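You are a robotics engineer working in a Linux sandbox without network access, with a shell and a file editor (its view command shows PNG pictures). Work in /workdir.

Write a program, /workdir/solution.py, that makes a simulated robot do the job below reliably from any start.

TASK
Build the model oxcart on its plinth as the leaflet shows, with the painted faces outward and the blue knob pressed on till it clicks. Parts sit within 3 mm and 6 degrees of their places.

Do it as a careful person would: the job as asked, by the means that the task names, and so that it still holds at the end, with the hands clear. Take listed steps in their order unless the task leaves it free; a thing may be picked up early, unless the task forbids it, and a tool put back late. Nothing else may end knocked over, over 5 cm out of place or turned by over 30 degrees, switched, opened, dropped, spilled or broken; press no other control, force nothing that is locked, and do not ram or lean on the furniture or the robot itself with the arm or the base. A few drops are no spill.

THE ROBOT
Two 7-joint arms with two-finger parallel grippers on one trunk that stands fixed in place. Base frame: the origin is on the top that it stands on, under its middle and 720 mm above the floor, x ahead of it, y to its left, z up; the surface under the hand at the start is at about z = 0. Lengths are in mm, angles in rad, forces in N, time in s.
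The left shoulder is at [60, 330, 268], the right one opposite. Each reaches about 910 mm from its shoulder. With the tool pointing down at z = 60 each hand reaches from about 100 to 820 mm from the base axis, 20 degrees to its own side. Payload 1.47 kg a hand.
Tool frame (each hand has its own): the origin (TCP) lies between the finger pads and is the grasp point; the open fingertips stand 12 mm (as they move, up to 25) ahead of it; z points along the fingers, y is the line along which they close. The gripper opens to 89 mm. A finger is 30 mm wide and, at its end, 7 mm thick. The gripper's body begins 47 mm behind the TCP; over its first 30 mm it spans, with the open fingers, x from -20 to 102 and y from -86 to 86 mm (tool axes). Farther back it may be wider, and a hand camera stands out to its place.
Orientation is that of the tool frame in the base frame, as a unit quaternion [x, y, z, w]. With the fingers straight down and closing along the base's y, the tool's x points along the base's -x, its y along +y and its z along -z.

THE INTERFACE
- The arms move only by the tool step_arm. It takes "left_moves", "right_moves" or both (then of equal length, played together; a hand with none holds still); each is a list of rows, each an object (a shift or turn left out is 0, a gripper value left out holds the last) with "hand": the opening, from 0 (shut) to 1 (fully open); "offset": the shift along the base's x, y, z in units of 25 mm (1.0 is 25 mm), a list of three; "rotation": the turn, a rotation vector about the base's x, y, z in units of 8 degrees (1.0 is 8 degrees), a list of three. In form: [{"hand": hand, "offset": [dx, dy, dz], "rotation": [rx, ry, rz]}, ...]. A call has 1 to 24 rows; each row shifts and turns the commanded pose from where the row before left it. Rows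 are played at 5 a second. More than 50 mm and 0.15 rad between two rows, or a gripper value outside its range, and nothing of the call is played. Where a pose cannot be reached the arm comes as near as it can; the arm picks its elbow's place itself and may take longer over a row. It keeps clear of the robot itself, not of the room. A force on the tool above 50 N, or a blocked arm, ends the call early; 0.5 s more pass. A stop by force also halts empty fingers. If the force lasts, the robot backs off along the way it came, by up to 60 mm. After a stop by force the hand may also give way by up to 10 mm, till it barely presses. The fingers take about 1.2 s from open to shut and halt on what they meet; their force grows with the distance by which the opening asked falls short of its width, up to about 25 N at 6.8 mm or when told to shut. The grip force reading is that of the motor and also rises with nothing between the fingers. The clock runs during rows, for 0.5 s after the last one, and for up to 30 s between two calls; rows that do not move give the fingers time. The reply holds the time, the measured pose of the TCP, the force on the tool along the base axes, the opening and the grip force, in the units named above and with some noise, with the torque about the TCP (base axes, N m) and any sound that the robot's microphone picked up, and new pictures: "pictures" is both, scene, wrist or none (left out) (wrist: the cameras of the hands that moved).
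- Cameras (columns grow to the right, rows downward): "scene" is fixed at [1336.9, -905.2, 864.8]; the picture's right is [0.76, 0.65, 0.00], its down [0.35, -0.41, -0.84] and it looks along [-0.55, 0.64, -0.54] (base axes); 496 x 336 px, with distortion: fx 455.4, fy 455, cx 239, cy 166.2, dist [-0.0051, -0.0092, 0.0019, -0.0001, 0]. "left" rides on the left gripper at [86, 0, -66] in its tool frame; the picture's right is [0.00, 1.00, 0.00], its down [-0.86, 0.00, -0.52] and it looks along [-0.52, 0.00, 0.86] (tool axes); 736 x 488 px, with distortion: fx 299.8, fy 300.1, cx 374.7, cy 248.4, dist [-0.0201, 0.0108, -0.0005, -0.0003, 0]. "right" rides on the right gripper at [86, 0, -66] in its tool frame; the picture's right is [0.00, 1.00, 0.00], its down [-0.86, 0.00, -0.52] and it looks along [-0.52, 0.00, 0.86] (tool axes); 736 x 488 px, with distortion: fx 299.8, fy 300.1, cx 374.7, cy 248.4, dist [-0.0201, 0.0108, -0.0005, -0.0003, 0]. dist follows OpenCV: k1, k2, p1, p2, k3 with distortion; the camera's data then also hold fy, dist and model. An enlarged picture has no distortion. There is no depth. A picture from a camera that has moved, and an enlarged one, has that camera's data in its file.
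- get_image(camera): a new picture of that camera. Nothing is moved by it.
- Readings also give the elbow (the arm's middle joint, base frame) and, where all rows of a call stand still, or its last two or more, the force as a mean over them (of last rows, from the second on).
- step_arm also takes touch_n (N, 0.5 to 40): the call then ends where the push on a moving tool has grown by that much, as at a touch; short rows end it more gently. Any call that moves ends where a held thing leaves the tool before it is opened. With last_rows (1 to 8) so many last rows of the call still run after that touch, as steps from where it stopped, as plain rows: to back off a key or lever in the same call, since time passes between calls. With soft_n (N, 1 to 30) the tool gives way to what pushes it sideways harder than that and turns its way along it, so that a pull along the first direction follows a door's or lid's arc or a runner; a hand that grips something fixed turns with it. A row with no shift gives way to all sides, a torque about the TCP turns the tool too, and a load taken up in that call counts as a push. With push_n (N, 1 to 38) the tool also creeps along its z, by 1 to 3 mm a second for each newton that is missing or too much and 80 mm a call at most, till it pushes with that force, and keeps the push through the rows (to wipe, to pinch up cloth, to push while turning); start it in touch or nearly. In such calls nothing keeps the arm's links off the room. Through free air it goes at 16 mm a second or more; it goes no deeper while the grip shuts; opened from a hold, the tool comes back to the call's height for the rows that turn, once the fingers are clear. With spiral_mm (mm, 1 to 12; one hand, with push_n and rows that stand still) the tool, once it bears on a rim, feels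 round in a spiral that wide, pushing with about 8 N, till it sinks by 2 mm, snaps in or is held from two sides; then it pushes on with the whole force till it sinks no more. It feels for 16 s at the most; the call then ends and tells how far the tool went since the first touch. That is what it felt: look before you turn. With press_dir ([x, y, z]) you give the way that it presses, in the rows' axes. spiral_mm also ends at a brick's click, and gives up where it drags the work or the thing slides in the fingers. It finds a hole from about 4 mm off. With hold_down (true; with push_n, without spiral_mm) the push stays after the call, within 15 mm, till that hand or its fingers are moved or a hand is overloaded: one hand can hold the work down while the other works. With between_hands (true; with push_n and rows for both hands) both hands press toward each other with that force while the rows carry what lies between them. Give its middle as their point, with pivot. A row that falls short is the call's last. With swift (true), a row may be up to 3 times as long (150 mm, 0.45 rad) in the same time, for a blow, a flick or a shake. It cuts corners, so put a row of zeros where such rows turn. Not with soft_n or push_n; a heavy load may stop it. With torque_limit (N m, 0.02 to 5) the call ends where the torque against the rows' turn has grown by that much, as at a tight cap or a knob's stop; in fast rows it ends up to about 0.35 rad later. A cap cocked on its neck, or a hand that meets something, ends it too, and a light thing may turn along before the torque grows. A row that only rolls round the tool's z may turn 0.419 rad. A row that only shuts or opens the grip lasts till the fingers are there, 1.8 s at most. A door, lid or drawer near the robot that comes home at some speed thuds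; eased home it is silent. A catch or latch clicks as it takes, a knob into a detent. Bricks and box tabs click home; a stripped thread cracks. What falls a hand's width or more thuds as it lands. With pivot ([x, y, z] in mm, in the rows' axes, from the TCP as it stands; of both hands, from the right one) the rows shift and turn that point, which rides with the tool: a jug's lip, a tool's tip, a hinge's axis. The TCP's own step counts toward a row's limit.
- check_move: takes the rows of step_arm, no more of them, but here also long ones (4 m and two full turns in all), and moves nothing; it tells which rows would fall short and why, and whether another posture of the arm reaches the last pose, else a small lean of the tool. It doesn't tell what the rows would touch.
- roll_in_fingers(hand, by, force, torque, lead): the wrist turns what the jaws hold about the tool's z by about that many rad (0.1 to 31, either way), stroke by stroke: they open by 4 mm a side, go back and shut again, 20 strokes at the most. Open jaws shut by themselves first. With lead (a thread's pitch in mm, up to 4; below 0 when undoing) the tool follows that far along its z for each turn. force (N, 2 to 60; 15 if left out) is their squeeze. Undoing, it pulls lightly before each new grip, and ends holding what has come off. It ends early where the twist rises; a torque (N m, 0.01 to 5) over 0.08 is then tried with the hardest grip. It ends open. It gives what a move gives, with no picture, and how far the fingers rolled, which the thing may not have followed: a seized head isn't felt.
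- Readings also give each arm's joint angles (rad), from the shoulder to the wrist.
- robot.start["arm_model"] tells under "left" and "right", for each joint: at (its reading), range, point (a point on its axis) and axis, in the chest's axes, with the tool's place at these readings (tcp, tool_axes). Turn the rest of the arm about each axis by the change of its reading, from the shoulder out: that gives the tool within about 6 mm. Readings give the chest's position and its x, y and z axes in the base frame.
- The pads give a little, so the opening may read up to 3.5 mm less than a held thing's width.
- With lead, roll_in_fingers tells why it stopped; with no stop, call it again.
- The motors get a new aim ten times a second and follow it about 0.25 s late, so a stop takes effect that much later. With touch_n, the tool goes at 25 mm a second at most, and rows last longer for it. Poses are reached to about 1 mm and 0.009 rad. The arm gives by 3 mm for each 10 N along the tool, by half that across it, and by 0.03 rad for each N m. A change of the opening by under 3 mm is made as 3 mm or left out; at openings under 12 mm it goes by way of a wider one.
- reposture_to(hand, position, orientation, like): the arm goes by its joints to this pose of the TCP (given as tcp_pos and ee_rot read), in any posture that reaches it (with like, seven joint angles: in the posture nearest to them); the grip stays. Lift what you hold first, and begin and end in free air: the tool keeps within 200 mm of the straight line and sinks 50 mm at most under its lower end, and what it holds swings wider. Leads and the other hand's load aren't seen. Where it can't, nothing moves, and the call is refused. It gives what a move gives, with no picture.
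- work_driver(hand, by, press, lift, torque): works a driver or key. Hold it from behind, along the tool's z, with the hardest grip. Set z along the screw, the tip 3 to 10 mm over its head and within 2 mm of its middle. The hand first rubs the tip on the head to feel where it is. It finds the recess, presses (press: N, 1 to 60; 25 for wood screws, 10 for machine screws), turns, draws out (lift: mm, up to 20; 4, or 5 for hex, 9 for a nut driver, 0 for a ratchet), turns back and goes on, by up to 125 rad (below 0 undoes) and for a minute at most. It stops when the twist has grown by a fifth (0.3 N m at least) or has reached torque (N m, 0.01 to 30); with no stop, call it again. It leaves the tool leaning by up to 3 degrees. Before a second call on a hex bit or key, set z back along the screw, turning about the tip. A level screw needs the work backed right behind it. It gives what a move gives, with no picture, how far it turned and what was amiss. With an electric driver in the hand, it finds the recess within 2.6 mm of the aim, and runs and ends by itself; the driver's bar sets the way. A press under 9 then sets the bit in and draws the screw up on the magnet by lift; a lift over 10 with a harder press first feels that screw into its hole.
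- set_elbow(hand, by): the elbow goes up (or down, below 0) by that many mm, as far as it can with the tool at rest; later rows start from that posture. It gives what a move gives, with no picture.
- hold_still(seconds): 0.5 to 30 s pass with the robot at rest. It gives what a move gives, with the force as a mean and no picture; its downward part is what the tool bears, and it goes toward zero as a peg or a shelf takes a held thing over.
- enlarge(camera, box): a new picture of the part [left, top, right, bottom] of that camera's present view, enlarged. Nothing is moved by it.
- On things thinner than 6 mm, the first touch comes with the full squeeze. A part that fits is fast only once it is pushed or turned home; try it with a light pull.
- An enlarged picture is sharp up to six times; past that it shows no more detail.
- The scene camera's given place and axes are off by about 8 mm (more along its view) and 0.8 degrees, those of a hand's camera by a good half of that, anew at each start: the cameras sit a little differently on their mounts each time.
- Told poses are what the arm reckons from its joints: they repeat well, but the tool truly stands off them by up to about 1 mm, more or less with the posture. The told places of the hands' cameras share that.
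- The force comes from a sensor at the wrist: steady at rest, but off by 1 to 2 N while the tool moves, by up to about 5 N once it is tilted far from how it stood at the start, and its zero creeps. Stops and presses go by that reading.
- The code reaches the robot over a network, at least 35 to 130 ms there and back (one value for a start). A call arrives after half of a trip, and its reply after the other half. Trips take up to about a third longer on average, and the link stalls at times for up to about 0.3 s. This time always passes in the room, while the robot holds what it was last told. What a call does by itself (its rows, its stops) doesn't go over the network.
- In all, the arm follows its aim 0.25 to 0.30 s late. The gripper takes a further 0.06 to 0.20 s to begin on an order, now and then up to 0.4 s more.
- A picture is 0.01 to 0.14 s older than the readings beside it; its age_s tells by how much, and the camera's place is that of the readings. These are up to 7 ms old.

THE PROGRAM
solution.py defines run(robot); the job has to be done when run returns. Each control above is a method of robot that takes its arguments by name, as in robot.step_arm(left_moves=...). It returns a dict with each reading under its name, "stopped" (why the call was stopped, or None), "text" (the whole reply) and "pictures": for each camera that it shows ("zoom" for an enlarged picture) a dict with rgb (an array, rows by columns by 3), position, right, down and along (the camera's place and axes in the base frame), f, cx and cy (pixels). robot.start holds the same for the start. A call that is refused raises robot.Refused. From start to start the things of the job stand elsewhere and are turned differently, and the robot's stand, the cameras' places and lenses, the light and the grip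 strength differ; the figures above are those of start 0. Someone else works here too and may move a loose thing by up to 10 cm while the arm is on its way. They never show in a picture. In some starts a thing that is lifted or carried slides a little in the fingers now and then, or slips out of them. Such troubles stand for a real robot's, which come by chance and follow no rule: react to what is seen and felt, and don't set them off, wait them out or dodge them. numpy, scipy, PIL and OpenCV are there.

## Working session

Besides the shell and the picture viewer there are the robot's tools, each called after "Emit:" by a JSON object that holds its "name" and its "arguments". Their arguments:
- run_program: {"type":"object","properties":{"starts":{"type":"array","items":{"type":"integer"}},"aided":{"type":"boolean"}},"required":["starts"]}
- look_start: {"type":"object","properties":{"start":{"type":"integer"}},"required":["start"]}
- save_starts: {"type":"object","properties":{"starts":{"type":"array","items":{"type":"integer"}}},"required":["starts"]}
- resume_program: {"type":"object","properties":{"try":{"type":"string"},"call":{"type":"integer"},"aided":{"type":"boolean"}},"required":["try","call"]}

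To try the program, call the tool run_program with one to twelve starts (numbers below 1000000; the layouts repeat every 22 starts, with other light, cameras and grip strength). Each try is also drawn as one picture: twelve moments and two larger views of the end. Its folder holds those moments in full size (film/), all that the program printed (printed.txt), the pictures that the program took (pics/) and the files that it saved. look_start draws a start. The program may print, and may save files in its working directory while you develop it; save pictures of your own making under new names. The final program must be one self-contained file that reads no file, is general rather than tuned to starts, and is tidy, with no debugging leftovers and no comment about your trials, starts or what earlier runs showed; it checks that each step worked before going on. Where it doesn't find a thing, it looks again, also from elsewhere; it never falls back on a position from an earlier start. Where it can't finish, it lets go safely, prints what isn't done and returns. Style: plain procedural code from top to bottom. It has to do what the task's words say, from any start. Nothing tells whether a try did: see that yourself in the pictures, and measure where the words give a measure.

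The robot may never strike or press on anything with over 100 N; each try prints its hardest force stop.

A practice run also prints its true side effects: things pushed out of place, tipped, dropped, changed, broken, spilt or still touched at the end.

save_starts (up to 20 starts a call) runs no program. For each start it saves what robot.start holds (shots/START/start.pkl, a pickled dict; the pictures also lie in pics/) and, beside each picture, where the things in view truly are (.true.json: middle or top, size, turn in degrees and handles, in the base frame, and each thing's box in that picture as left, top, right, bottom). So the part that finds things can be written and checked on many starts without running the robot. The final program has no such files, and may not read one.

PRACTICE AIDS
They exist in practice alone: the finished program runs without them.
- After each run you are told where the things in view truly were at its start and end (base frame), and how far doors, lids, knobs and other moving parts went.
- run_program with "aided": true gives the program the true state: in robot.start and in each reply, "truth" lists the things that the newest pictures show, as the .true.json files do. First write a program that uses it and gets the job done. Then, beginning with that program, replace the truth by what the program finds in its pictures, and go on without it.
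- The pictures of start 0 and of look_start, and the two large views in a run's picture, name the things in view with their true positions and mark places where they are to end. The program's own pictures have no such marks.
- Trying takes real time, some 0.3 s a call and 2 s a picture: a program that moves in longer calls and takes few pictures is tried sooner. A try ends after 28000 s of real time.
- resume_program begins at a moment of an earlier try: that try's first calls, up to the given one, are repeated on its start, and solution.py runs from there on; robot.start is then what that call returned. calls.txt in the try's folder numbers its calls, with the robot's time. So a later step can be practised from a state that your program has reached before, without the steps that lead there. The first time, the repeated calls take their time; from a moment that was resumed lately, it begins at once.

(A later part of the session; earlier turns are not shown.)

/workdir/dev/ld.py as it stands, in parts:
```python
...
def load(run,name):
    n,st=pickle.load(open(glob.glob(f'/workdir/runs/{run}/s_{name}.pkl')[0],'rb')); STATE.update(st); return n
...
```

```bash
cd /workdir; cat dev/wrap.py; cat src/h_plan.py
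```

```text
# ================================================================ dev wrapper
import pickle, time, zlib, base64, traceback, os
np.set_printoptions(precision=2, suppress=True, linewidth=200)
DEV = dict(n=0, replies=[], t0=time.process_time(), draw=True, out='.', truth={})
def log(*a):
    DEV.setdefault('f', None)
    if DEV['f'] is None: DEV['f'] = open(DEV['out'] + '/log.txt', 'w')
    print(*a, file=DEV['f'], flush=True)
def deg(s): return np.array(s) * [1, 1, 1, 57.3, 57.3, 57.3]
def brief(P): return np.r_[P[:3, 3], np.degrees(np.arctan2(P[1, 0], P[0, 0])), np.degrees(np.arccos(np.clip(abs(P[2, 2]), 0, 1)))].round(1)
def short(s): return 'TOUCH' if 'changed by as much' in s else s[:150]
_call = call
def call(control, **kw):
    r = _call(control, **kw); DEV['n'] += 1
    DEV['replies'].append((control, {k: ({c: {a: b for a, b in p.items() if a != 'rgb'} for c, p in v.items()} if k == 'pictures' and v else v) for k, v in r.items()}))
    for t in r.get('truth') or []: DEV['truth'][t['name'], DEV['n']] = t
    if control in ('step_arm', 'reposture_to', 'hold_still'):
        hs = [h for h in HANDS if h + '_moves' in kw or kw.get('hand') == h] or DEV.get('last', HANDS); DEV['last'] = hs
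        s = ' '.join(f"{h[0]}{brief(tool(h))} w{STATE['stances'][h]['width']:.1f} F{STATE['stances'][h]['force'].round(1)}" for h in hs)
        rows = kw.get(hs[0] + '_moves', [])
        log(f"   {DEV['n']} {control[:4]}{len(rows) or ''}", *[f'{k}={v}' for k, v in kw.items() if k.endswith(('_n', '_mm'))], s, short(r['stopped'] or ''), *[l for l in r['text'].split('\n') if any(w in l.lower() for w in ('sound', 'heard', 'click', 'thud', 'microph'))])
    return r
_make_view = make_view
def make_view(*a):
    v = _make_view(*a); v['n'] = DEV['n']; return v
def overlay(v, things, tag=''):
    if not DEV['draw']: return
    im = np.clip(v['rgb'] * 1.15, 0, 255).astype(np.uint8)
    for t in things:
        line = seen_outline(t, v)
        if line is None: continue
        for p in project(v, inverse(camera_pose(v)) @ pose_of(t, v['stances']), line['points']):
            cv2.circle(im, tuple((p * 16).round().astype(int)), 10, (0, 255, 0) if isinstance(t['parent'], str) else (0, 255, 255), -1, cv2.LINE_AA, 4)
    cv2.putText(im, f"{v['n']} {tag}", (3, 15), 0, 0.55, (255, 255, 0)); cv2.imwrite(f"{DEV['out']}/o{v['n']:04d}.jpg", im[..., ::-1], [1, 88])
_refit = refit
def refit(views, things, *a):
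    before = [pose_of(t) for t in things]
    _refit(views, things, *a)
    for v in views: overlay(v, things, DEV.get('step', ''))
    log('  fit', [v['n'] for v in views], *[f"{t['kind']}{deg(untwist(inverse(b) @ pose_of(t))).round(1)}{np.array(agreement(t, views))}" for t, b in zip(things, before) if t is things[-1] or t is things[0] or t is DEV.get('target')])
_search = search
def search(kind, views, *a):
    f = _search(kind, views, *a); log(' search', kind, len(views), *[f'{s:.2f}{brief(pose_of(t)).round()}' for s, t in f[:3]], 'cpu %.0f' % (time.process_time() - DEV['t0']))
    return f
_take = take
def take(plan):
    DEV['target'] = plan['thing']
    log(' take', plan['thing']['kind'], 'HANDOVER' * ('meeting' in plan), plan['hand'], brief(pose_of(plan['thing'])), 'tool', brief(pose_of(plan['thing']) @ plan['tool']), 'cost %.2f' % plan['cost'], 'open', plan['opening'], 'cpu %.0f' % (time.process_time() - DEV['t0']))
    return _take(plan)
_confirm = confirm
def confirm(name, thing, views):
    before = deg(thing['step'])
    try: return _confirm(name, thing, views)
    finally: log(' confirm', name, before, deg(thing['step']), np.array(agreement(thing, views)))
_inspect = inspect
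def inspect():
    snapshot('inspect%d' % DEV['n']); n = DEV['n']; global refit
    def spy(views, things, *a):
        keep(views, things, *a)
        for k, t in STATE['built'].items(): log(' inspect', k, deg(t['step']).round(1), np.array(agreement(t, views)))
    keep, refit = refit, spy
    try: return _inspect()
    finally: refit = keep
_pk = press_knob
def press_knob():
    log('== press', DEV['n']); snapshot('press'); return _pk()
_put_down = put_down
def put_down(hand):
    log(' put_down', held_by(hand)[0]['kind']); DEV.setdefault('troubles', []).append(f"{DEV['n']}:put {held_by(hand)[0]['kind']}"); return _put_down(hand)
_push_home = push_home
def push_home(hand, kind, goal, way, spiral):
    log('  before', np.r_[np.cross(way, (tool(hand) - goal)[:3, 3]), deg(untwist(inverse(goal) @ tool(hand)))[3:]].round(1))
    left = _push_home(hand, kind, goal, way, spiral)
    log('  after', np.r_[np.cross(way, (tool(hand) - goal)[:3, 3]), deg(untwist(inverse(goal) @ tool(hand)))[3:]].round(1), 'left %.1f' % left); return left
def _init(self, *a):
    Exception.__init__(self, *a); log(' TROUBLE', DEV['n'], str(a[0])[:150])
    if 'no clear way' in a[0] and 'go_and_see' in ''.join(traceback.format_stack()): return
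    if 'nowhere' in a[0]: DEV['nowhere'] = DEV.get('nowhere', 0) + 1
    if DEV.get('nowhere', 0) > 2: raise SystemExit
    len(DEV.get('troubles', [])) < 30 and snapshot('t%d' % DEV['n']); DEV.setdefault('troubles', []).append(f"{DEV['n']}:{str(a[0])[4:40]}")
Trouble.__init__ = _init
def snapshot(name):
    pickle.dump((DEV['n'], {k: v for k, v in STATE.items() if k != 'robot'}), open(f"{DEV['out']}/s_{name.replace(' ', '_')}.pkl", 'wb'))
_build = build
def build(name, *a):
    if name == DEV.get('until') or len(DEV.get('troubles', [])) > 60: raise SystemExit
    if DEV.get('step') != name: snapshot(name)
    DEV['step'] = name; log('==', name, 'call', DEV['n'], 'cpu %.0f' % (time.process_time() - DEV['t0']))
    return _build(name, *a)
_begin = begin
def begin(robot):
    if 'resume' in DEV: STATE['robot'] = robot
    else: _begin(robot)
_survey = survey
def survey():
    if 'resume' in DEV:
        DEV['n'], state = pickle.loads(zlib.decompress(base64.b64decode(DEV['resume']))); STATE.update(state); STATE.setdefault('refused', []); return
    _survey()
    log(' table', brief(pose_of(STATE['tables'])), ' mounts', *[deg(STATE['mounts'][h]['step']) for h in HANDS])
_run = run
def run(robot):
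    try: _run(robot)
    except SystemExit: pass
    except Exception: log(traceback.format_exc()); print(traceback.format_exc()[-600:])
    finally:
        snapshot('end')
        pickle.dump((DEV['n'] - len(DEV['replies']), {k: v for k, v in robot.start.items() if k != 'pictures'}, DEV['replies'], DEV.get('resume')), open(DEV['out'] + '/replies.pkl', 'wb'))
        print('built', len(STATE['built']) - 1, 'calls', DEV['n'], 'cpu %.0f' % (time.process_time() - DEV['t0']), *DEV.get('troubles', [])[:5], sep=' ')


# ---------------------------------------------------------------- choosing grips

# How far a hand stands back from a part to look at it, and how wide it opens for that.
BACK_OFF, PEEPING = 55.0, 60
FINGERTIP = DOWN @ shift(0, 0, -tip_ahead(0))
# For each part its holds: the point between the pads, the line of closing, the width there, and how poor a hold it is.
HOLDS = dict(
    chassis=[((42, 0, 3), Y, 16, 0), ((60, 0, 3), Y, 16, 1), ((85, 0, 3), Y, 16, 3)] + [((0, s * 42, 0), X, 22, 4) for s in SIGNS],
    wheel=[((0, 0, 31), Y, 11.4, 0), ((0, 0, 45), Y, 11.4, 2), ((0, 10, 0), X, 28, 3), ((0, -10, 0), X, 28, 3)],
    pin=[((0, 0, 31), Y, 12.8, 0), ((0, 0, 2), Y, 4.7, 2), ((0, 0, 20.2), Z, 40.5, 4)],
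    side=[((x, 0, z), Y, 7.6, abs(x) / 60 + (z > 40)) for x in (0, 30, -30) for z in (30, 44)]
    + [((x, 0, 25.6), Z, 51.3, 3) for x in (0, 30, -30)],
    gate=[((0, 0, 36), Y, 6.4, 0), ((0, 0, 49), Y, 6.4, 1), ((0, 1.2, 28.4), X, 77.4, 3)]
    + [((x, 1.2, 28.4), Z, 56.8, 3) for x in (0, 20, -20)],
    sack=[((0, 0, 70), Y, 29, 0), ((0, 0, 38), Y, 48, 2), ((0, 0, 22), Y, 48, 2.5)],
    bar=[((0, y, z), axis, width, abs(y) / 60) for y in (0, 25, -25) for z, axis, width in ((8.2, X, 16), (5.75, Z, 11.5))],
    yoke=[((0, 0, 16), X, 15.4, 0), ((0, 0, 10.8), Z, 21.6, 4)]
    + [hold for s in SIGNS for hold in (((0, s * 32, 16), X, 15.4, 1.5), ((0, s * 54, 12.5), Z, 25, 2))],
    knob=[((0, 0, 10), Y, 18.2, 0), ((0, 0, 10.3), Z, 20.6, 4)])


@functools.lru_cache(None)
def symmetries(kind):
    """The turns that leave a part as it is."""
    if kind in SPIN_AXIS:
        return [turn(SPIN_AXIS[kind], angle) for angle in range(0, 360, 15)]
    return [np.eye(4)] if kind in ("chassis", "side") else [np.eye(4), HALF_TURN]


@functools.lru_cache(None)
def grips_of(kind):
    """The ways to take a part: each the tool's pose in the part's frame, the width, and a cost."""
    grips = []
    on_pad = [*itertools.product((13, 9, 5), (0, 7, -7)), (3.5, 0), (3.5, 11), (3.5, -11)]
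    for (point, axis, width, cost), sign, pitch, (depth, aside) in itertools.product(HOLDS[kind], SIGNS, range(0, 360, 15), on_pad):
        ahead = -Z if axis[2] == 0 else Y
        frame = shift(*point)
        frame[:3, :3] = np.c_[np.cross(sign * axis, ahead), sign * axis, ahead]
        if pitch == 0 if axis is SPIN_AXIS.get(kind) else sign > 0 or kind not in SPIN_AXIS:
            grips.append(dict(tool=frame @ turn(Y, pitch) @ shift(-aside, 0, depth - tip_ahead(width)), width=width, point=point,
                              cost=cost + ((13 - depth) / 8) ** 2 + abs(aside) / 14))
    return grips


def lean_cost(pose):
    return (np.arccos(np.clip(-pose[2, 2], -1, 1)) / 0.6) ** 2


def stand_at(hand, kind, grip, pose, lead, around):
    """What it costs to stand in a grip on a part at this pose, and to come or go along the lead: (cost, opening)."""
    at = pose @ grip["tool"]
    shut, back = hand_shape(round(grip["width"])), at @ shift(0, 0, -BACK_OFF)
    cloud = np.r_[around["cloud"], carry(pose, shape_of(kind)["cloud"])]
    tight = gap_to(around["cloud"], shut, at, 4)
    if tight < 0:
        return np.inf, None
    postures = [angles_for(hand, where) for where in (at, back, shift(*lead) @ at)]
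    cost = max(strain(hand, angles) for angles in postures)
    if cost == np.inf or arm_gap(hand, postures[0], around) < 15:
        return np.inf, None
    cost += 3 * (hidden(carry(pose, shape_of(kind)["skin"][:12, :3]), carry(back, CAMERA_AT), around["shapes"]).mean() > 0.7)
    cost += 2 * sum(max(apart(at, earlier)) < 16 for earlier in STATE["tried"] if np.abs(earlier - at).max() < 16)
    tight = min(tight, gap_to(cloud, hand_shape(PEEPING), back, 4),
                *(gap_to(around["cloud"], shut, shift(*share * lead) @ at, 4) for share in (0.2, 0.5, 1)))
    options = []
    for spare in (18, 12, 7):
        opening = min(grip["width"] + spare, WIDEST)
        gap = min(gap_to(cloud, hand_shape(round(opening)), between(at, back, share), min(tight, 4)) for share in (0, 0.25, 0.55, 1))
        options.append((cost + (18 - spare) / 20 + (4 - gap) ** 2 / 3 if gap >= 0 else np.inf, opening))
    return min(options)


def best_stand(hand, kind, grip, poses, lead, around, limit):
    """Of a part's equal poses, the one where a grip stands best, if it costs less than the limit."""
    best = dict(cost=limit, pose=None)
    for pose in sorted(poses, key=lambda pose: lean_cost(pose @ grip["tool"])):
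        cost = lean_cost(pose @ grip["tool"]) + max(pose[1, 3] * (-1 if hand == "left" else 1) + 50, 0) / 400
        if cost < best["cost"] - 0.1:
            further, opening = stand_at(hand, kind, grip, pose, lead, around)
            best = dict(cost=cost + further, pose=pose, opening=opening) if cost + further < best["cost"] else best
    return best


def fits(kind, grip):
    """Whether the hand keeps clear of the very part that it takes in this grip."""
    if "fits" not in grip:
        grip["fits"] = depth_inside(hand_shape(round(grip["width"] + 3)), carry(inverse(grip["tool"]), shape_of(kind)["cloud"])).min() > 0.2
    return grip["fits"]


def equal_poses(kind, pose):
    return [pose @ symmetry for symmetry in symmetries(kind)]


def least_lean(poses, grip):
    """The cost of the least lean that a hand has in this grip, on a part at one of these poses."""
    return (np.arccos(np.clip(-(np.array(poses)[:, 2, :3] @ grip["tool"][:3, 2]).min(), -1, 1)) / 0.6) ** 2


def grip_in(hand):
    """The grip in which a hand now holds its part."""
    thing = held_by(hand)[0]
    return dict(tool=inverse(pose_of(thing)) @ tool(hand), width=thing["width"])


def way_off(thing):
    """The shift that frees a part from where it lies: off the axle for a wheel that sits on it, else straight up."""
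    if thing["kind"] == "wheel" and "chassis" in STATE["built"]:
        chassis = pose_of(STATE["built"]["chassis"])
        x, y, z = (inverse(chassis) @ pose_of(thing))[:3, 3]
        if np.hypot(x, z) < 10 and abs(y) < 114:
            return chassis[:3, 1] * (np.copysign(118, y) - y)
    return max(40, ENTRY[thing["kind"]][2] + 5) * Z


def lies_under_cart(thing):
    """Whether a part lies on the ground where lifting it would knock the cart."""
    lifted = [shift(0, 0, rise) @ pose_of(thing) for rise in (15, 30, 45, 60) if centre_of(thing)[2] < 40]
    return any(least_gap(shape_of(thing["kind"]), pose, cloud_of(part)) < -1 for pose in lifted for part in STATE["built"].values())


def sweep_of(stand, grip):
    """The (shape, pose) pairs through which an open hand moves to a stand."""
    return [(hand_shape(round(max(stand["opening"], width))), stand["pose"] @ grip["tool"] @ shift(0, 0, -back))
            for width, back in ((0, 0), (0, 25), (PEEPING, BACK_OFF))]


def plan_fetch(things, goals=None, lead=None, handover=False, ignored=(), limit=16):
    """The best thing, hand and grip for picking one of the things up, or None.

    With goal poses, the grip has to suit one of these as well, or else to let the other hand take over in one that does.
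    """
    options, best, direct, sequels = [], None, goals and not handover, {}
    for thing in itertools.filterfalse(lies_under_cart, things):
        starts = np.array(equal_poses(thing["kind"], pose_of(thing)))
        for grip in grips_of(thing["kind"]):
            leans = least_lean(starts, grip), least_lean(goals, grip) if direct else 0
            if max(leans) < 4.5:
                options.append((grip["cost"] + sum(leans), leans, thing, starts, grip))
    around = {(hand, id(thing)): surroundings(hand, [thing, *ignored], False) for hand in HANDS for thing in things}
    takers = {hand: suited_grips(other(hand), things[0]["kind"], goals, lead, [*things, *ignored]) for hand in HANDS if handover}
    for bound, leans, thing, starts, grip in sorted(options, key=lambda option: option[0]):
        if bound > limit - 0.3:
            break
        for hand in HANDS if fits(thing["kind"], grip) else ():
            near, key = around[hand, id(thing)], (hand, id(grip))
            if direct and key not in sequels:
                sequels[key] = best_stand(hand, thing["kind"], grip, goals, lead, near, limit - grip["cost"] - leans[0])
            later = sequels[key] if direct else dict(cost=0, pose=np.eye(4))
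            if later["pose"] is None:
                continue
            stand = best_stand(hand, thing["kind"], grip, starts, way_off(thing), near, limit - grip["cost"] - later["cost"])
            if stand["pose"] is not None and (not handover or plan_handover(thing, hand, grip, takers[hand])):
                limit = grip["cost"] + stand["cost"] + later["cost"]
                best = dict(thing=thing, hand=hand, opening=stand["opening"], width=grip["width"], cost=limit,
                            tool=inverse(pose_of(thing)) @ stand["pose"] @ grip["tool"],
                            sweep=sweep_of(stand, grip) + (sweep_of(later, grip) if direct else []))
    return best


def both_can_stand(poses, but=()):
    """Whether the arms reach these poses of both tools at ease, clear of each other and of the things."""
    postures = {hand: angles_for(hand, poses[hand]) for hand in HANDS}
    if sum(strain(hand, postures[hand]) for hand in HANDS) > 1:
        return False
    return all(arm_gap(hand, postures[hand], dict(surroundings(hand, but, False), spine=arm_spine(other(hand), postures[other(hand)]))) > 15
               for hand in HANDS)


def meeting_place(thing, tools):
    """A pose of a part in the air at which both hands can stand in these grips on it, or None."""
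    turns, shape = np.tile(np.eye(4), (1500, 1, 1)), shape_of(thing["kind"])
    turns[:, :3, :3] = Rotation.random(len(turns), random_state=0).as_matrix()
    ease = sum((turns @ tools[hand])[:, :3, 2] @ (0.2, -0.7 * side, -0.7) + 0.1 * (turns @ tools[hand])[:, 2, 0]
               for hand, side in zip(HANDS, SIGNS))
    cloud, middle = surroundings("left", [thing], False)["cloud"], pose_of(STATE["built"]["plinth"])[1, 3]
    for index, (aside, height) in itertools.product(np.argsort(-ease)[:25], ((-220, 170), (220, 190), (-170, 240), (170, 240), (0, 300))):
        pose = shift(490, middle + aside, height) @ turns[index] @ shift(*-shape["centre"])
        loads = [(shape, pose)] + [(hand_shape(60), pose @ tools[hand] @ shift(0, 0, -back)) for hand in HANDS for back in (0, 130)]
        if (all(gap_to(cloud, load, at, 35) == 35 for load, at in loads)
                and all(both_can_stand({hand: pose @ tools[hand] @ shift(0, 0, -back) for hand in HANDS}, [thing]) for back in (0, 130))):
            return pose
    return None


def suited_grips(hand, kind, goals, lead, but):
    """Some good grips at each hold in which a hand can set a part in at one of the goal poses, best first."""
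    around, suited = surroundings(hand, but, False), []
    ranked = sorted(grips_of(kind), key=lambda grip: grip["cost"] + least_lean(goals, grip))
    for point in {hold[0] for hold in HOLDS[kind]}:
        grips = (grip for grip in ranked if grip["point"] == point and least_lean(goals, grip) < 4.5 and fits(kind, grip))
        costs = [(grip["cost"] + best_stand(hand, kind, grip, goals, lead, around, 8)["cost"], grip)
                 for grip in itertools.islice(grips, 40)]
        suited += sorted([(cost, grip) for cost, grip in costs if cost < grip["cost"] + 8], key=lambda pair: pair[0])[:12]
    return [grip for _, grip in sorted(suited, key=lambda pair: pair[0])]


def plan_handover(thing, giver, held, grips):
    """How and where the other hand can take over a part in one of these grips from a hand that has it in the held grip; or None."""
    kind, taker, aloft = thing["kind"], other(giver), shift(0, 0, 1000)
    wider = min(held["width"] + 12, WIDEST)
    in_way = np.concatenate([carry(aloft @ held["tool"] @ shift(0, 0, -back), hand_shape(round(width))["cloud"])
                             for width, back in ((held["width"], 0), (wider, 0), (wider, 25), (wider, BACK_OFF))])
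    for grip, symmetry in itertools.product(grips, symmetries(kind)[::3 if kind in SPIN_AXIS else 1]):
        opening, at = min(grip["width"] + 14, WIDEST), symmetry @ grip["tool"]
        if np.linalg.norm(carry(at, 14 * Z) - carry(held["tool"], 14 * Z)) > 22 and all(
                gap_to(in_way, hand_shape(round(width)), aloft @ at @ shift(0, 0, -back), 4) == 4
                for width, back in ((grip["width"], 0), (opening, 0), (opening, 25), (PEEPING, BACK_OFF), (PEEPING, 130))):
            meeting = meeting_place(thing, {giver: held["tool"], taker: at})
            if meeting is not None:
                return dict(thing=thing, hand=taker, opening=opening, width=grip["width"], tool=at, meeting=meeting, cost=grip["cost"])
    return None


def plan_rest(hand):
    """Where a hand can set down what it holds: on level ground, clear of the other things and well away from the cart.

    A part that cannot be laid down in this grip is stood on the ground as it hangs.
    """
    thing, grip, around = held_by(hand)[0], grip_in(hand), surroundings(hand, (), False)
    kind, (low, high) = thing["kind"], table_area()
    heights = height_map(hand)
    ground = np.zeros(heights.shape, np.uint8)
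    ground[tuple(slice(*ends) for ends in cells_of(np.array([low + (120, 15), high - 20])))] = 1
    rooms = {level: cv2.distanceTransform(ground * (np.abs(heights - level) < 2.5), cv2.DIST_L2, 3) * CELL for level in (0, 8)}
    busy = np.concatenate([cloud_of(each) for each in STATE["things"] if each["kind"] in ("plinth", "floor", "leaflet")])[::4, :2]
    spots = np.mgrid[low[0] + 130:high[0]:20, low[1]:high[1]:20].reshape(2, -1).T
    crowding = np.maximum(90 + shape_of(kind)["radius"] - cdist(spots, busy).min(1), 0)
    costs = np.linalg.norm(spots - tool(hand)[:2, 3], axis=1) / 4 + 3 * crowding
    for rests in (rests_of(kind), [on_ground(kind, pose_of(thing))]):
        options, lowest = [], [min(equal_poses(kind, rest), key=lambda pose: lean_cost(pose @ grip["tool"])) for rest in rests]
        for rest, yaw, level in itertools.product(lowest, range(0, 360, 45), rooms):
            pose = turn(Z, yaw) @ rest
            room = rooms[level][cells_of(spots[:, None] + carry(pose, shape_of(kind)["skin"][:150, :3])[:, :2])].min(1)
            options += [(cost + 60 * lean_cost(pose @ grip["tool"]) - 5 * min(free, 45), shift(*spot, level) @ pose)
                        for spot, cost, free in zip(spots, costs, room) if free > 6 and lean_cost(pose @ grip["tool"]) < 4.5]
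        options.sort(key=lambda option: option[0])
        for first in range(0, min(len(options), 400), 20):
            stand = best_stand(hand, kind, grip, [pose for _, pose in options[first:first + 20]], 40 * Z, around, 8)
            if stand["pose"] is not None:
                return stand
    return None


def plan_drag(thing):
    """A hand, its pose with shut fingers on a part's top, and a shift that draws the part into more room; or None."""
    shape, pose, shut, (low, high) = shape_of(thing["kind"]), pose_of(thing), hand_shape(0), table_area()
    skin, around = carry(pose, shape["skin"][:150, :3]), surroundings("left", [thing], False)["cloud"]
    higher = around[(around[:, 2] > skin[:, 2].min() + 2.5) & (np.linalg.norm(around - skin[0], axis=1) < 250)]
    tops, options = skin[shape["skin"][:150, 3:6] @ pose[2, :3] > 0.85], []
    for heading, length in itertools.product(range(0, 360, 15), (25,) if thing["kind"] in SPIN_AXIS else (40, 90)):
        way = shift(*length * turn(Z, heading)[:3, 0])
        there = carry(way, skin)[:40, :2]
        free = all(least_gap(shape, between(np.eye(4), way, share) @ pose, higher) > 0 for share in np.linspace(0.2, 1, 5))
        if free and (there > low + 25).all() and (there < high - 25).all():
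            room = cdist(there, higher[:, :2]).min(1, initial=60).mean()
            for top, aside, ahead, facing in itertools.product(tops[:12], (0, 20, -20, 40, -40), (0, 25, 45), (0, 180)):
                cost = abs(aside) / 8 + ahead / 5 + np.linalg.norm((top - skin.mean(0))[:2]) / 6 - top[2] - room
                leaning = turn(Z, heading) @ turn(X, aside) @ turn(Y, ahead) @ turn(Z, facing) @ FINGERTIP
                options.append((cost + STATE["dice"].normal(0, 2), top, leaning, way))
    for _, top, leaning, way in sorted(options, key=lambda option: option[0])[:2500]:
        corners = carry(leaning, shut["corners"])
        press = shift(*top - corners[corners[:, 2] < corners[:, 2].min() + 1].mean(0)) @ leaning
        stops = [between(np.eye(4), way, share) @ press @ shift(0, 0, -back) for share in (0, 0.5, 1) for back in (0, 20, 45)]
        for hand in sorted(HANDS, reverse=bool(top[1] < 0)) if all(gap_to(around, shut, at, 1.5) == 1.5 for at in stops) else ():
            postures = [angles_for(hand, at) for at in stops[::2]]
            if max(strain(hand, angles) for angles in postures) < 2 and arm_gap(hand, postures[0], surroundings(hand, [thing], False)) > 15:
                return hand, press, way
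    return None
```

```bash
cd /workdir/dev; cat > /tmp/a.py <<'E'
import pickle,numpy as np
n0,start,replies,_=pickle.load(open('/workdir/runs/032_start75/replies.pkl','rb'))
for i in range(349,362):
    c,r=replies[i-1-n0]
    print(i,c,r.get('right_joint angles'),r.get('right_elbow'),r.get('right_tcp_pos'),r.get('left_elbow'), r.get('stopped'))
print(replies[355-n0][1]['text'])
print(start['arm_model']['right'])
E
./py /tmp/a.py; cat ../runs/032_start75/printed.txt | cut -c1-300 | head -60; sed -n 35,60p ../runs/003_start0/printed.txt | cut -c1-300
```

```text
349 step_arm [0.082, 0.496, -0.019, 1.974, 0.012, 0.674, 0.84] [244.9, -315.8, 501.0] [594.2, -295.3, 34.4] [-40.0, 269.0, 542.0] None
350 step_arm [0.082, 0.496, -0.019, 1.976, 0.012, 0.674, 0.84] [244.9, -315.8, 501.0] [593.7, -295.3, 34.0] [-40.0, 269.0, 542.0] None
351 hold_still [0.082, 0.496, -0.019, 1.976, 0.012, 0.674, 0.84] [244.9, -315.8, 501.0] [593.7, -295.3, 34.0] [-40.0, 269.0, 542.0] None
352 step_arm [0.086, 0.415, -0.021, 1.962, 0.01, 0.766, 0.84] [225.9, -316.9, 515.0] [593.4, -295.4, 74.4] [-40.0, 269.0, 542.0] None
353 step_arm [0.086, 0.415, -0.021, 1.963, 0.01, 0.766, 0.84] [225.9, -316.9, 515.0] [593.5, -295.3, 74.5] [-40.0, 269.0, 542.0] None
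354 hold_still [0.086, 0.415, -0.021, 1.963, 0.01, 0.766, 0.84] [225.9, -316.9, 515.0] [593.5, -295.3, 74.5] [-40.0, 269.0, 542.0] None
355 step_arm [-0.574, 0.353, 0.394, 2.155, 0.588, 0.86, -1.388] [193.9, -393.0, 526.1] [529.0, -320.6, 74.2] [-40.0, 269.0, 542.0] None
356 step_arm [-1.031, 0.037, 0.613, 2.382, 1.072, 1.124, -2.831] [114.1, -361.2, 558.8] [490.6, -336.6, 167.7] [-40.0, 269.0, 542.0] stopped in row 20 (right hand): the arm was blocked (upper arm on something outside); the commanded pose is now the measured one
357 hold_still [-1.031, 0.038, 0.613, 2.382, 1.072, 1.124, -2.831] [114.1, -361.2, 558.8] [490.6, -336.5, 167.6] [-40.0, 269.0, 542.0] None
358 step_arm [-1.035, 0.033, 0.609, 2.388, 1.079, 1.14, -2.84] [113.2, -360.0, 559.0] [488.3, -336.2, 169.0] [-40.0, 269.0, 542.0] None
359 reposture_to [-1.033, 0.033, 0.609, 2.388, 1.079, 1.138, -2.838] [113.2, -360.0, 559.0] [488.3, -336.2, 168.9] [127.9, 240.0, 543.2] None
360 step_arm [-1.033, 0.033, 0.609, 2.388, 1.079, 1.138, -2.838] [113.2, -360.0, 559.0] [488.3, -336.2, 168.9] [164.0, 191.0, 509.9] None
361 hold_still [-1.033, 0.033, 0.609, 2.388, 1.079, 1.138, -2.838] [113.2, -360.0, 559.0] [488.3, -336.2, 168.9] [164.1, 191.9, 510.0] None
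clock: 710.9
left_tcp_pos: [330.3, 480.0, 300.1]
left_ee_rot: [-0.707, 0.707, 0.001, -0.002]
left_ft_force: [0.1, -0.3, -0.3]
left_torque: [0.04, 0.01, 0.01]
left_width: 60.0
left_gripper_force: 0.1
left_joint angles: [-0.538, -0.583, 0.024, 2.36, 0.014, 1.368, -2.091]
left_elbow: [-40.0, 269.0, 542.0]
right_tcp_pos: [490.6, -336.6, 167.7]
right_ee_rot: [0.584, 0.675, 0.426, -0.149]
right_ft_force: [-0.3, 0.5, -0.5]
right_torque: [-0.05, -0.07, -0.07]
right_width: 4.8
right_gripper_force: 26.2
right_joint angles: [-1.031, 0.037, 0.613, 2.382, 1.072, 1.124, -2.831]
right_elbow: [114.1, -361.2, 558.8]
right joints allow a turn about the tool's z of: [5.76, -0.175]
the right upper arm leant on something, up to 13 N
chest position: [0.0, -0.1, 268.0]
chest axes: [[1.0, 0.0, 0.0], [0.0, 1.0, 0.0], [0.0, 0.0, 1.0]]
stops so far: 1
stopped in row 20 (right hand): the arm was blocked (upper arm on something outside); the commanded pose is now the measured one
{'at': [1.45421, -0.28763, -0.87738, 2.02947, -0.22881, 1.30586, -2.48221], 'range': [[-3.05433, 3.05433], [-2.02458, 2.05949], [-3.05433, 3.05433], [-0.05236, 3.15905], [-3.05433, 3.05433], [-1.65806, 3.10669], [-3.05433, 3.05433]], 'point': [[60.0, -330.0, 0.0], [60.0, -330.0, 0.0], [50.3, -412.6, 281.0], [94.2, -385.3, 290.5], [382.0, -184.9, 273.6], [382.0, -184.9, 273.6], [442.2, -138.4, 176.6]], 'axis': [[0.0, 0.0, 1.0], [-0.9932, 0.1164, 0.0], [-0.033, -0.2818, 0.9589], [-0.549, 0.8068, 0.2182], [0.7635, 0.5903, -0.262], [-0.6118, 0.791, -0.0007], [0.0003, -0.0006, -1.0]], 'slides': [False, False, False, False, False, False, False], 'tcp': [442.2, -138.5, 26.8], 'tool_axes': [[-1.0, 0.0011, -0.0003], [0.0011, 1.0, -0.0006], [0.0003, -0.0006, -1.0]]}
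The oxcart is built and the knob has clicked.
built 16 calls 1099 cpu 740 197:right hand was stopped in row 10 (ri 198:pin slipped out of the fingers 289:pin did not come between the fingers 333:put pin 339:rip was found in which the pin can b
right_tcp_pos: [460.3, -7.7, 216.0]
right_ee_rot: [-0.579, 0.814, 0.002, 0.045]
right_ft_force: [-0.2, 0.0, 0.0]
right_torque: [0.0, -0.03, 0.0]
right_width: 88.8
right_gripper_force: 0.1
right_joint angles: [-0.595, 0.895, 1.674, 1.915, -0.955, 1.363, -3.06]
right_elbow: [275.9, -413.1, 456.1]
right hand out of reach, approached as far as the arm can: row 11 (row 11: joint 7 at its end (1 is at the shoulder); short by 1.0 mm and 0.122 rad)
right joints allow a turn about the tool's z of: [6.283, 0.0]
the right upper arm leant on something, up to 51 N
chest position: [-0.2, -0.2, 268.2]
chest axes: [[1.0, 0.0001, 0.0], [-0.0001, 1.0, 0.0], [0.0, 0.0, 1.0]]
hardest press of base, trunk or arm so far: 49 N
stops so far: 1
stopped in row 11 (right hand): the arm was blocked (upper arm on something outside); the commanded pose is now the measured one
right at [460.3  -7.7 216. ] err [-1.2  -7.89  0.32] [  4.73  -2.46 -49.12] q [-0.59  0.9   1.67  1.92 -0.95  1.36 -3.06]
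STOP clock: 16.7
left_tcp_pos: [400.4, 400.1, 329.7]
left_ee_rot: [0.0, 1.0, 0.0, 0.0]
left_ft_force: [-0.3, -0.3, 0.0]
left_torque: [0.05, -0.04, 0.01]
left_width: 88.8
left_gripper_force: 0.2
left_joint angles: [1.138, -0.888, -0.853, 2.128, -0.628, 1.672, -2.702]
left_elbow: [10.1, 533.1, 480.0]
```

```bash
cd /workdir; ls runs/032_start75/film; ls runs/032_start75/pics | head; cat src/b_shapes.py; cat start0/pics/000_scene.json | head -50
```

```text
00_0s.png
01_56s.png
02_124s.png
03_199s.png
04_278s.png
05_448s.png
06_680s.png
07_983s.png
08_1150s.png
09_1420s.png
10_1663s.png
11_2045s.png
000_left.json
000_left.png
000_right.json
000_right.png
000_scene.json
000_scene.png
005_left.json
005_left.png
008_left.json
008_left.png


# ---------------------------------------------------------------- the kit

SIGNS = (1, -1)
QUARTERS = list(itertools.product(SIGNS, SIGNS))
YOKE_HALF = [[(8.9, 0), (23.8, 0), (27.9, 7.7), (8.9, 7.6)], [(16.7, 7.6), (27.9, 7.7), (40, 11.8), (40, 24.4), (16.7, 21.6)],
             [(40, 11.8), (52, 7.8), (57.8, 20.5), (40, 24.4)], [(52, 7.8), (56.2, 0), (65.6, 0), (67.7, 25.1), (57.8, 20.5)]]
SOLIDS = dict(
    plinth=[box(130, 100, (0, 14.5), "dark", 2.2), box((-60.7, -39.3), 25.6, (14.5, 61), "dark", 1.7),
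            box((74.4, 89.8), 11.9, (14.5, 66.4), "dark", 1.7)] + [peg(-50, s * 16, 61, 73, 4, 1.6) for s in SIGNS],
    chassis=[box(11, 54, 11, "red"), box((11, 188), 8, (-4.5, 10.6), "red", 1.6), peg(176.1, 0, 10.6, 36.1, 4, 1.6)]
    + [solid for s in SIGNS for solid in (lathe(1, (0, 0, 0), [(s * 54, 8), (s * 97.1, 8), (s * 99.1, 6)], "wood"),
                                          peg(0, s * 30, 11, 20.6, 4, 1.55), disc(2, (0, s * 16, 11), 4.1),
                                          disc(2, (0, s * 87, 7.8), 2.5))],
    wheel=[lathe(1, (0, 0, 0), [(-5.7, 55), (5.7, 55)], "black", 48), disc(1, (0, -5.7, 0), 53.6, "red", 48),
           disc(1, (0, 5.7, 0), 53.6, "unseen", 48), lathe(1, (0, 0, 0), [(-11.5, 14), (-5.7, 14)], "red"),
           lathe(1, (0, 0, 0), [(5.7, 14), (12.5, 14)], "yellow"), disc(1, (0, 12.5, 0), 8.3), disc(1, (0, -11.5, 0), 8.3)],
    pin=[lathe(2, (0, 0, 0), [(0, 2.33), (19.6, 2.33)], "brass", 16),
         lathe(2, (0, 0, 0), [(19.6, 5.45), (21.3, 6.4), (37.5, 6.4), (40.5, 4)], "brass")],
    floor=[box(75.1, 52.1, (0, 10), "mark"), dict(box(75.1, 52.1, (9.95, 10.05), "wood"), flat=True)]
    + [disc(2, (a * 62, b * 44.5, 10), 3.6) for a, b in QUARTERS] + [disc(2, (0, s * 30, 10), 4) for s in SIGNS],
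    side=[box(52, 3.8, (0, 51.3), "red", 1.3)]
    + [solid for s in SIGNS for solid in (box((s * 52, s * 71.7), 5, (0, 57.2), "blue", 1.3),
                                          box((s * 52, s * 58.55), (-10.2, -5), (0, 57), "blue", 1.3),
                                          box((s * 65.5, s * 71.7), (-10.2, -5), (0, 57), "blue", 1.3),
                                          peg(s * 62, 0, 57.2, 69.4, 3.6, 1.4), peg(s * 62, 0, 0, -9.5, 3.5, 1.4))],
    gate=[box(38.7, 3.2, (0, 56.8), "red", 1.75)]
    + [disc(1, (x, s * 3.2, 28.4), radius, "unseen") for s in SIGNS for x, radius in ((0, 18), (-22, 12), (22, 12))],
    sack=[lathe(2, (0, 0, 0), [(0, 18.9), (6.4, 24), (43.3, 24), (48.6, 21.1), (60.3, 9.4)], "wood", 24),
          lathe(2, (0, 0, 0), [(60.3, 10), (62.8, 10)], "green"), lathe(2, (0, 0, 0), [(62.8, 9), (74, 14.7)], "wood")],
    bar=[box(8, 53.9, (0, 11.5), "yellow")] + [disc(2, (0, s * 44.5, 11.5), 3.85) for s in SIGNS],
    yoke=[box(7.7, 16.7, (7.6, 21.6), "green"), disc(2, (0, 0, 21.6), 4.3)]
    + [prism(7.7, [(s * y, z) for y, z in piece], "green") for s in SIGNS for piece in YOKE_HALF],
    knob=[lathe(2, (0, 0, 0), [(0, 9.1), (15.1, 9.1), (20.6, 4)], "blue")],
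    body_tray=[box((-86.7, 223.1), (-54, 226), (0, 7.9), "tray", 0.8), box((-86.7, -79.8), (-54, 226), (7.9, 29.5), "tray", 0.8)]
    + [box((s * 45.7 - 4, s * 45.7 + 4), 45.2, (7.9, 16), "wood", 1) for s in SIGNS]
    + [lathe(2, (3.3 + a * 62, 130.75 + b * 25, 0), [(7.9, 9.4), (20, 9.4)], "wood") for a, b in QUARTERS]
    + [box((a * 50 - 6.7, a * 50 + 43.5), (203.8 + b * 3.5, 203.8 + b * 9.6), (7.9, 19.7), "wood", 1) for a, b in QUARTERS],
    wheel_tray=[box((-47.2, 262.9), 140, (0, 7.8), "tray", 1), box((-47.2, -40.2), 140, (7.8, 29.5), "tray", 1),
                box(10, 50, (7.8, 15.8), "wood", 1), box((140, 148.1), 20, (7.8, 21.6), "wood", 1)]
    + [box((76.7, 147.9), (a * 85 + b * 6.5, a * 85 + b * 12.2), (7.8, 23.5), "wood", 1) for a, b in QUARTERS]
    + [lathe(2, (228.1, s * 85, 0), [(7.8, 8.4), (31.8, 8.4)], "wood") for s in SIGNS],
    leaflet=[slab(210, [(0, 4), (-2, 3), (-152.6, 256.7), (-150.6, 257.7)], "paper"),
             slab(200, [(-6, 0), (-155, 0), (-155, 250)], "unseen")],
    tables=[dict(box((-800, 0), 550, 0.05, "table"), flat=True), box((-620, 30), (566, 700), (40, 81), "unseen"),
            box((-260, -170), (610, 700), (81, 150), "unseen"), box((-620, 0), (665, 700), (81, 380), "unseen")],
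    fingers=[solid for s in SIGNS for solid in (
        box(14.9, (s * 44.5, s * 46.8), (-25.9, 11), "black"), box(15.2, (s * 46.8, s * 52.2), (-28.4, 12.6), "black"),
        box(7.5, (s * 52.2, s * 58.35), (-28.4, -0.3), "black"),
        prism(18, [(s * y, z) for y, z in ((46.5, -33), (50.5, -27), (59.5, -26), (78, -47), (70, -58), (44.5, -49))], "unseen"))])
HALF_TURN = turn(Z, 180)
HOLDERS = dict(
    wheel_tray=[("chassis", shift(0, 0, 26.8)), ("wheel", shift(112.3, 85, 63)), ("wheel", shift(112.3, -85, 63) @ HALF_TURN)],
    body_tray=[("floor", shift(0.35, 0.7, 16)), ("side", shift(3.3, 105.7, 20.2) @ HALF_TURN), ("side", shift(3.3, 155.8, 20.2)),
               ("gate", shift(-31.6, 203.8, 8)), ("gate", shift(68.4, 203.8, 8))])
SOLIDS.update({"full_" + tray: SOLIDS[tray] + [dict(solid, corners=carry(place, solid["corners"]))
                                               for kind, place in parts for solid in SOLIDS[kind]] for tray, parts in HOLDERS.items()})


@functools.lru_cache(None)
def shape_of(kind):
    return make_shape(SOLIDS[kind], 10.0 if kind == "tables" else 5.0 if kind.endswith(("plinth", "leaflet", "tray")) else 2.5)


def tip_ahead(width):
    """How far the fingertips stand ahead of the TCP at this opening."""
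    return np.sqrt(55 ** 2 - (width / 2 - 9) ** 2) - 30


@functools.lru_cache(None)
def hand_shape(width, with_camera=True):
    """The gripper in the tool frame, at an opening in whole mm."""
    half, tip = width / 2, tip_ahead(width)
    swing = np.arcsin((half - 9) / 55) + 0.5
    knuckle = (35 + 55 * np.sin(swing), -91 + 55 * np.cos(swing))
    solids = [box(23, 53, (-85, -46), "unseen"), box(38, 52, (-150, -85), "unseen"), box((-57, -22), 20, (-120, -77), "unseen"),
              lathe(2, (0, 0, 0), [(-250, 40), (-150, 40)], "unseen", 8)]
    if with_camera:
        solids += [slab(22, [(84, -68), (102, -55), (114, -80), (86, -100)], "unseen"),
                   slab(22, [(86, -95), (114, -85), (60, -150), (38, -150), (38, -120)], "unseen")]
    for s in SIGNS:
        link = [(half + 2, tip - 45), (half + 14, tip - 39), (half + 32, tip - 57), (half + 26, tip - 68), (14, -80)]
        solids += [box(15.4, (s * half, s * (half + 7.8)), (tip - 45, tip), "unseen"),
                   box(9, (s * (half + 7), s * (half + 14)), (tip - 45, tip - 7), "unseen"),
                   prism(17, [(s * y, z) for y, z in link], "unseen"),
                   prism(9, [(s * y, z) for y, z in ((half + 26, tip - 56), knuckle, (40, -97), (30, -88))], "unseen")]
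    return make_shape(solids, 7.0)
{"position": [1336.9, -905.2, 864.8], "right": [0.7569, 0.6536, 0.0], "down": [0.3503, -0.4056, -0.8443], "along": [-0.5518, 0.639, -0.5359], "f": 455.4, "cx": 239.0, "cy": 166.2, "fy": 455.0, "dist": [-0.0051, -0.0092, 0.0019, -0.0001, 0], "model": "radial", "age_s": 0.08}
```

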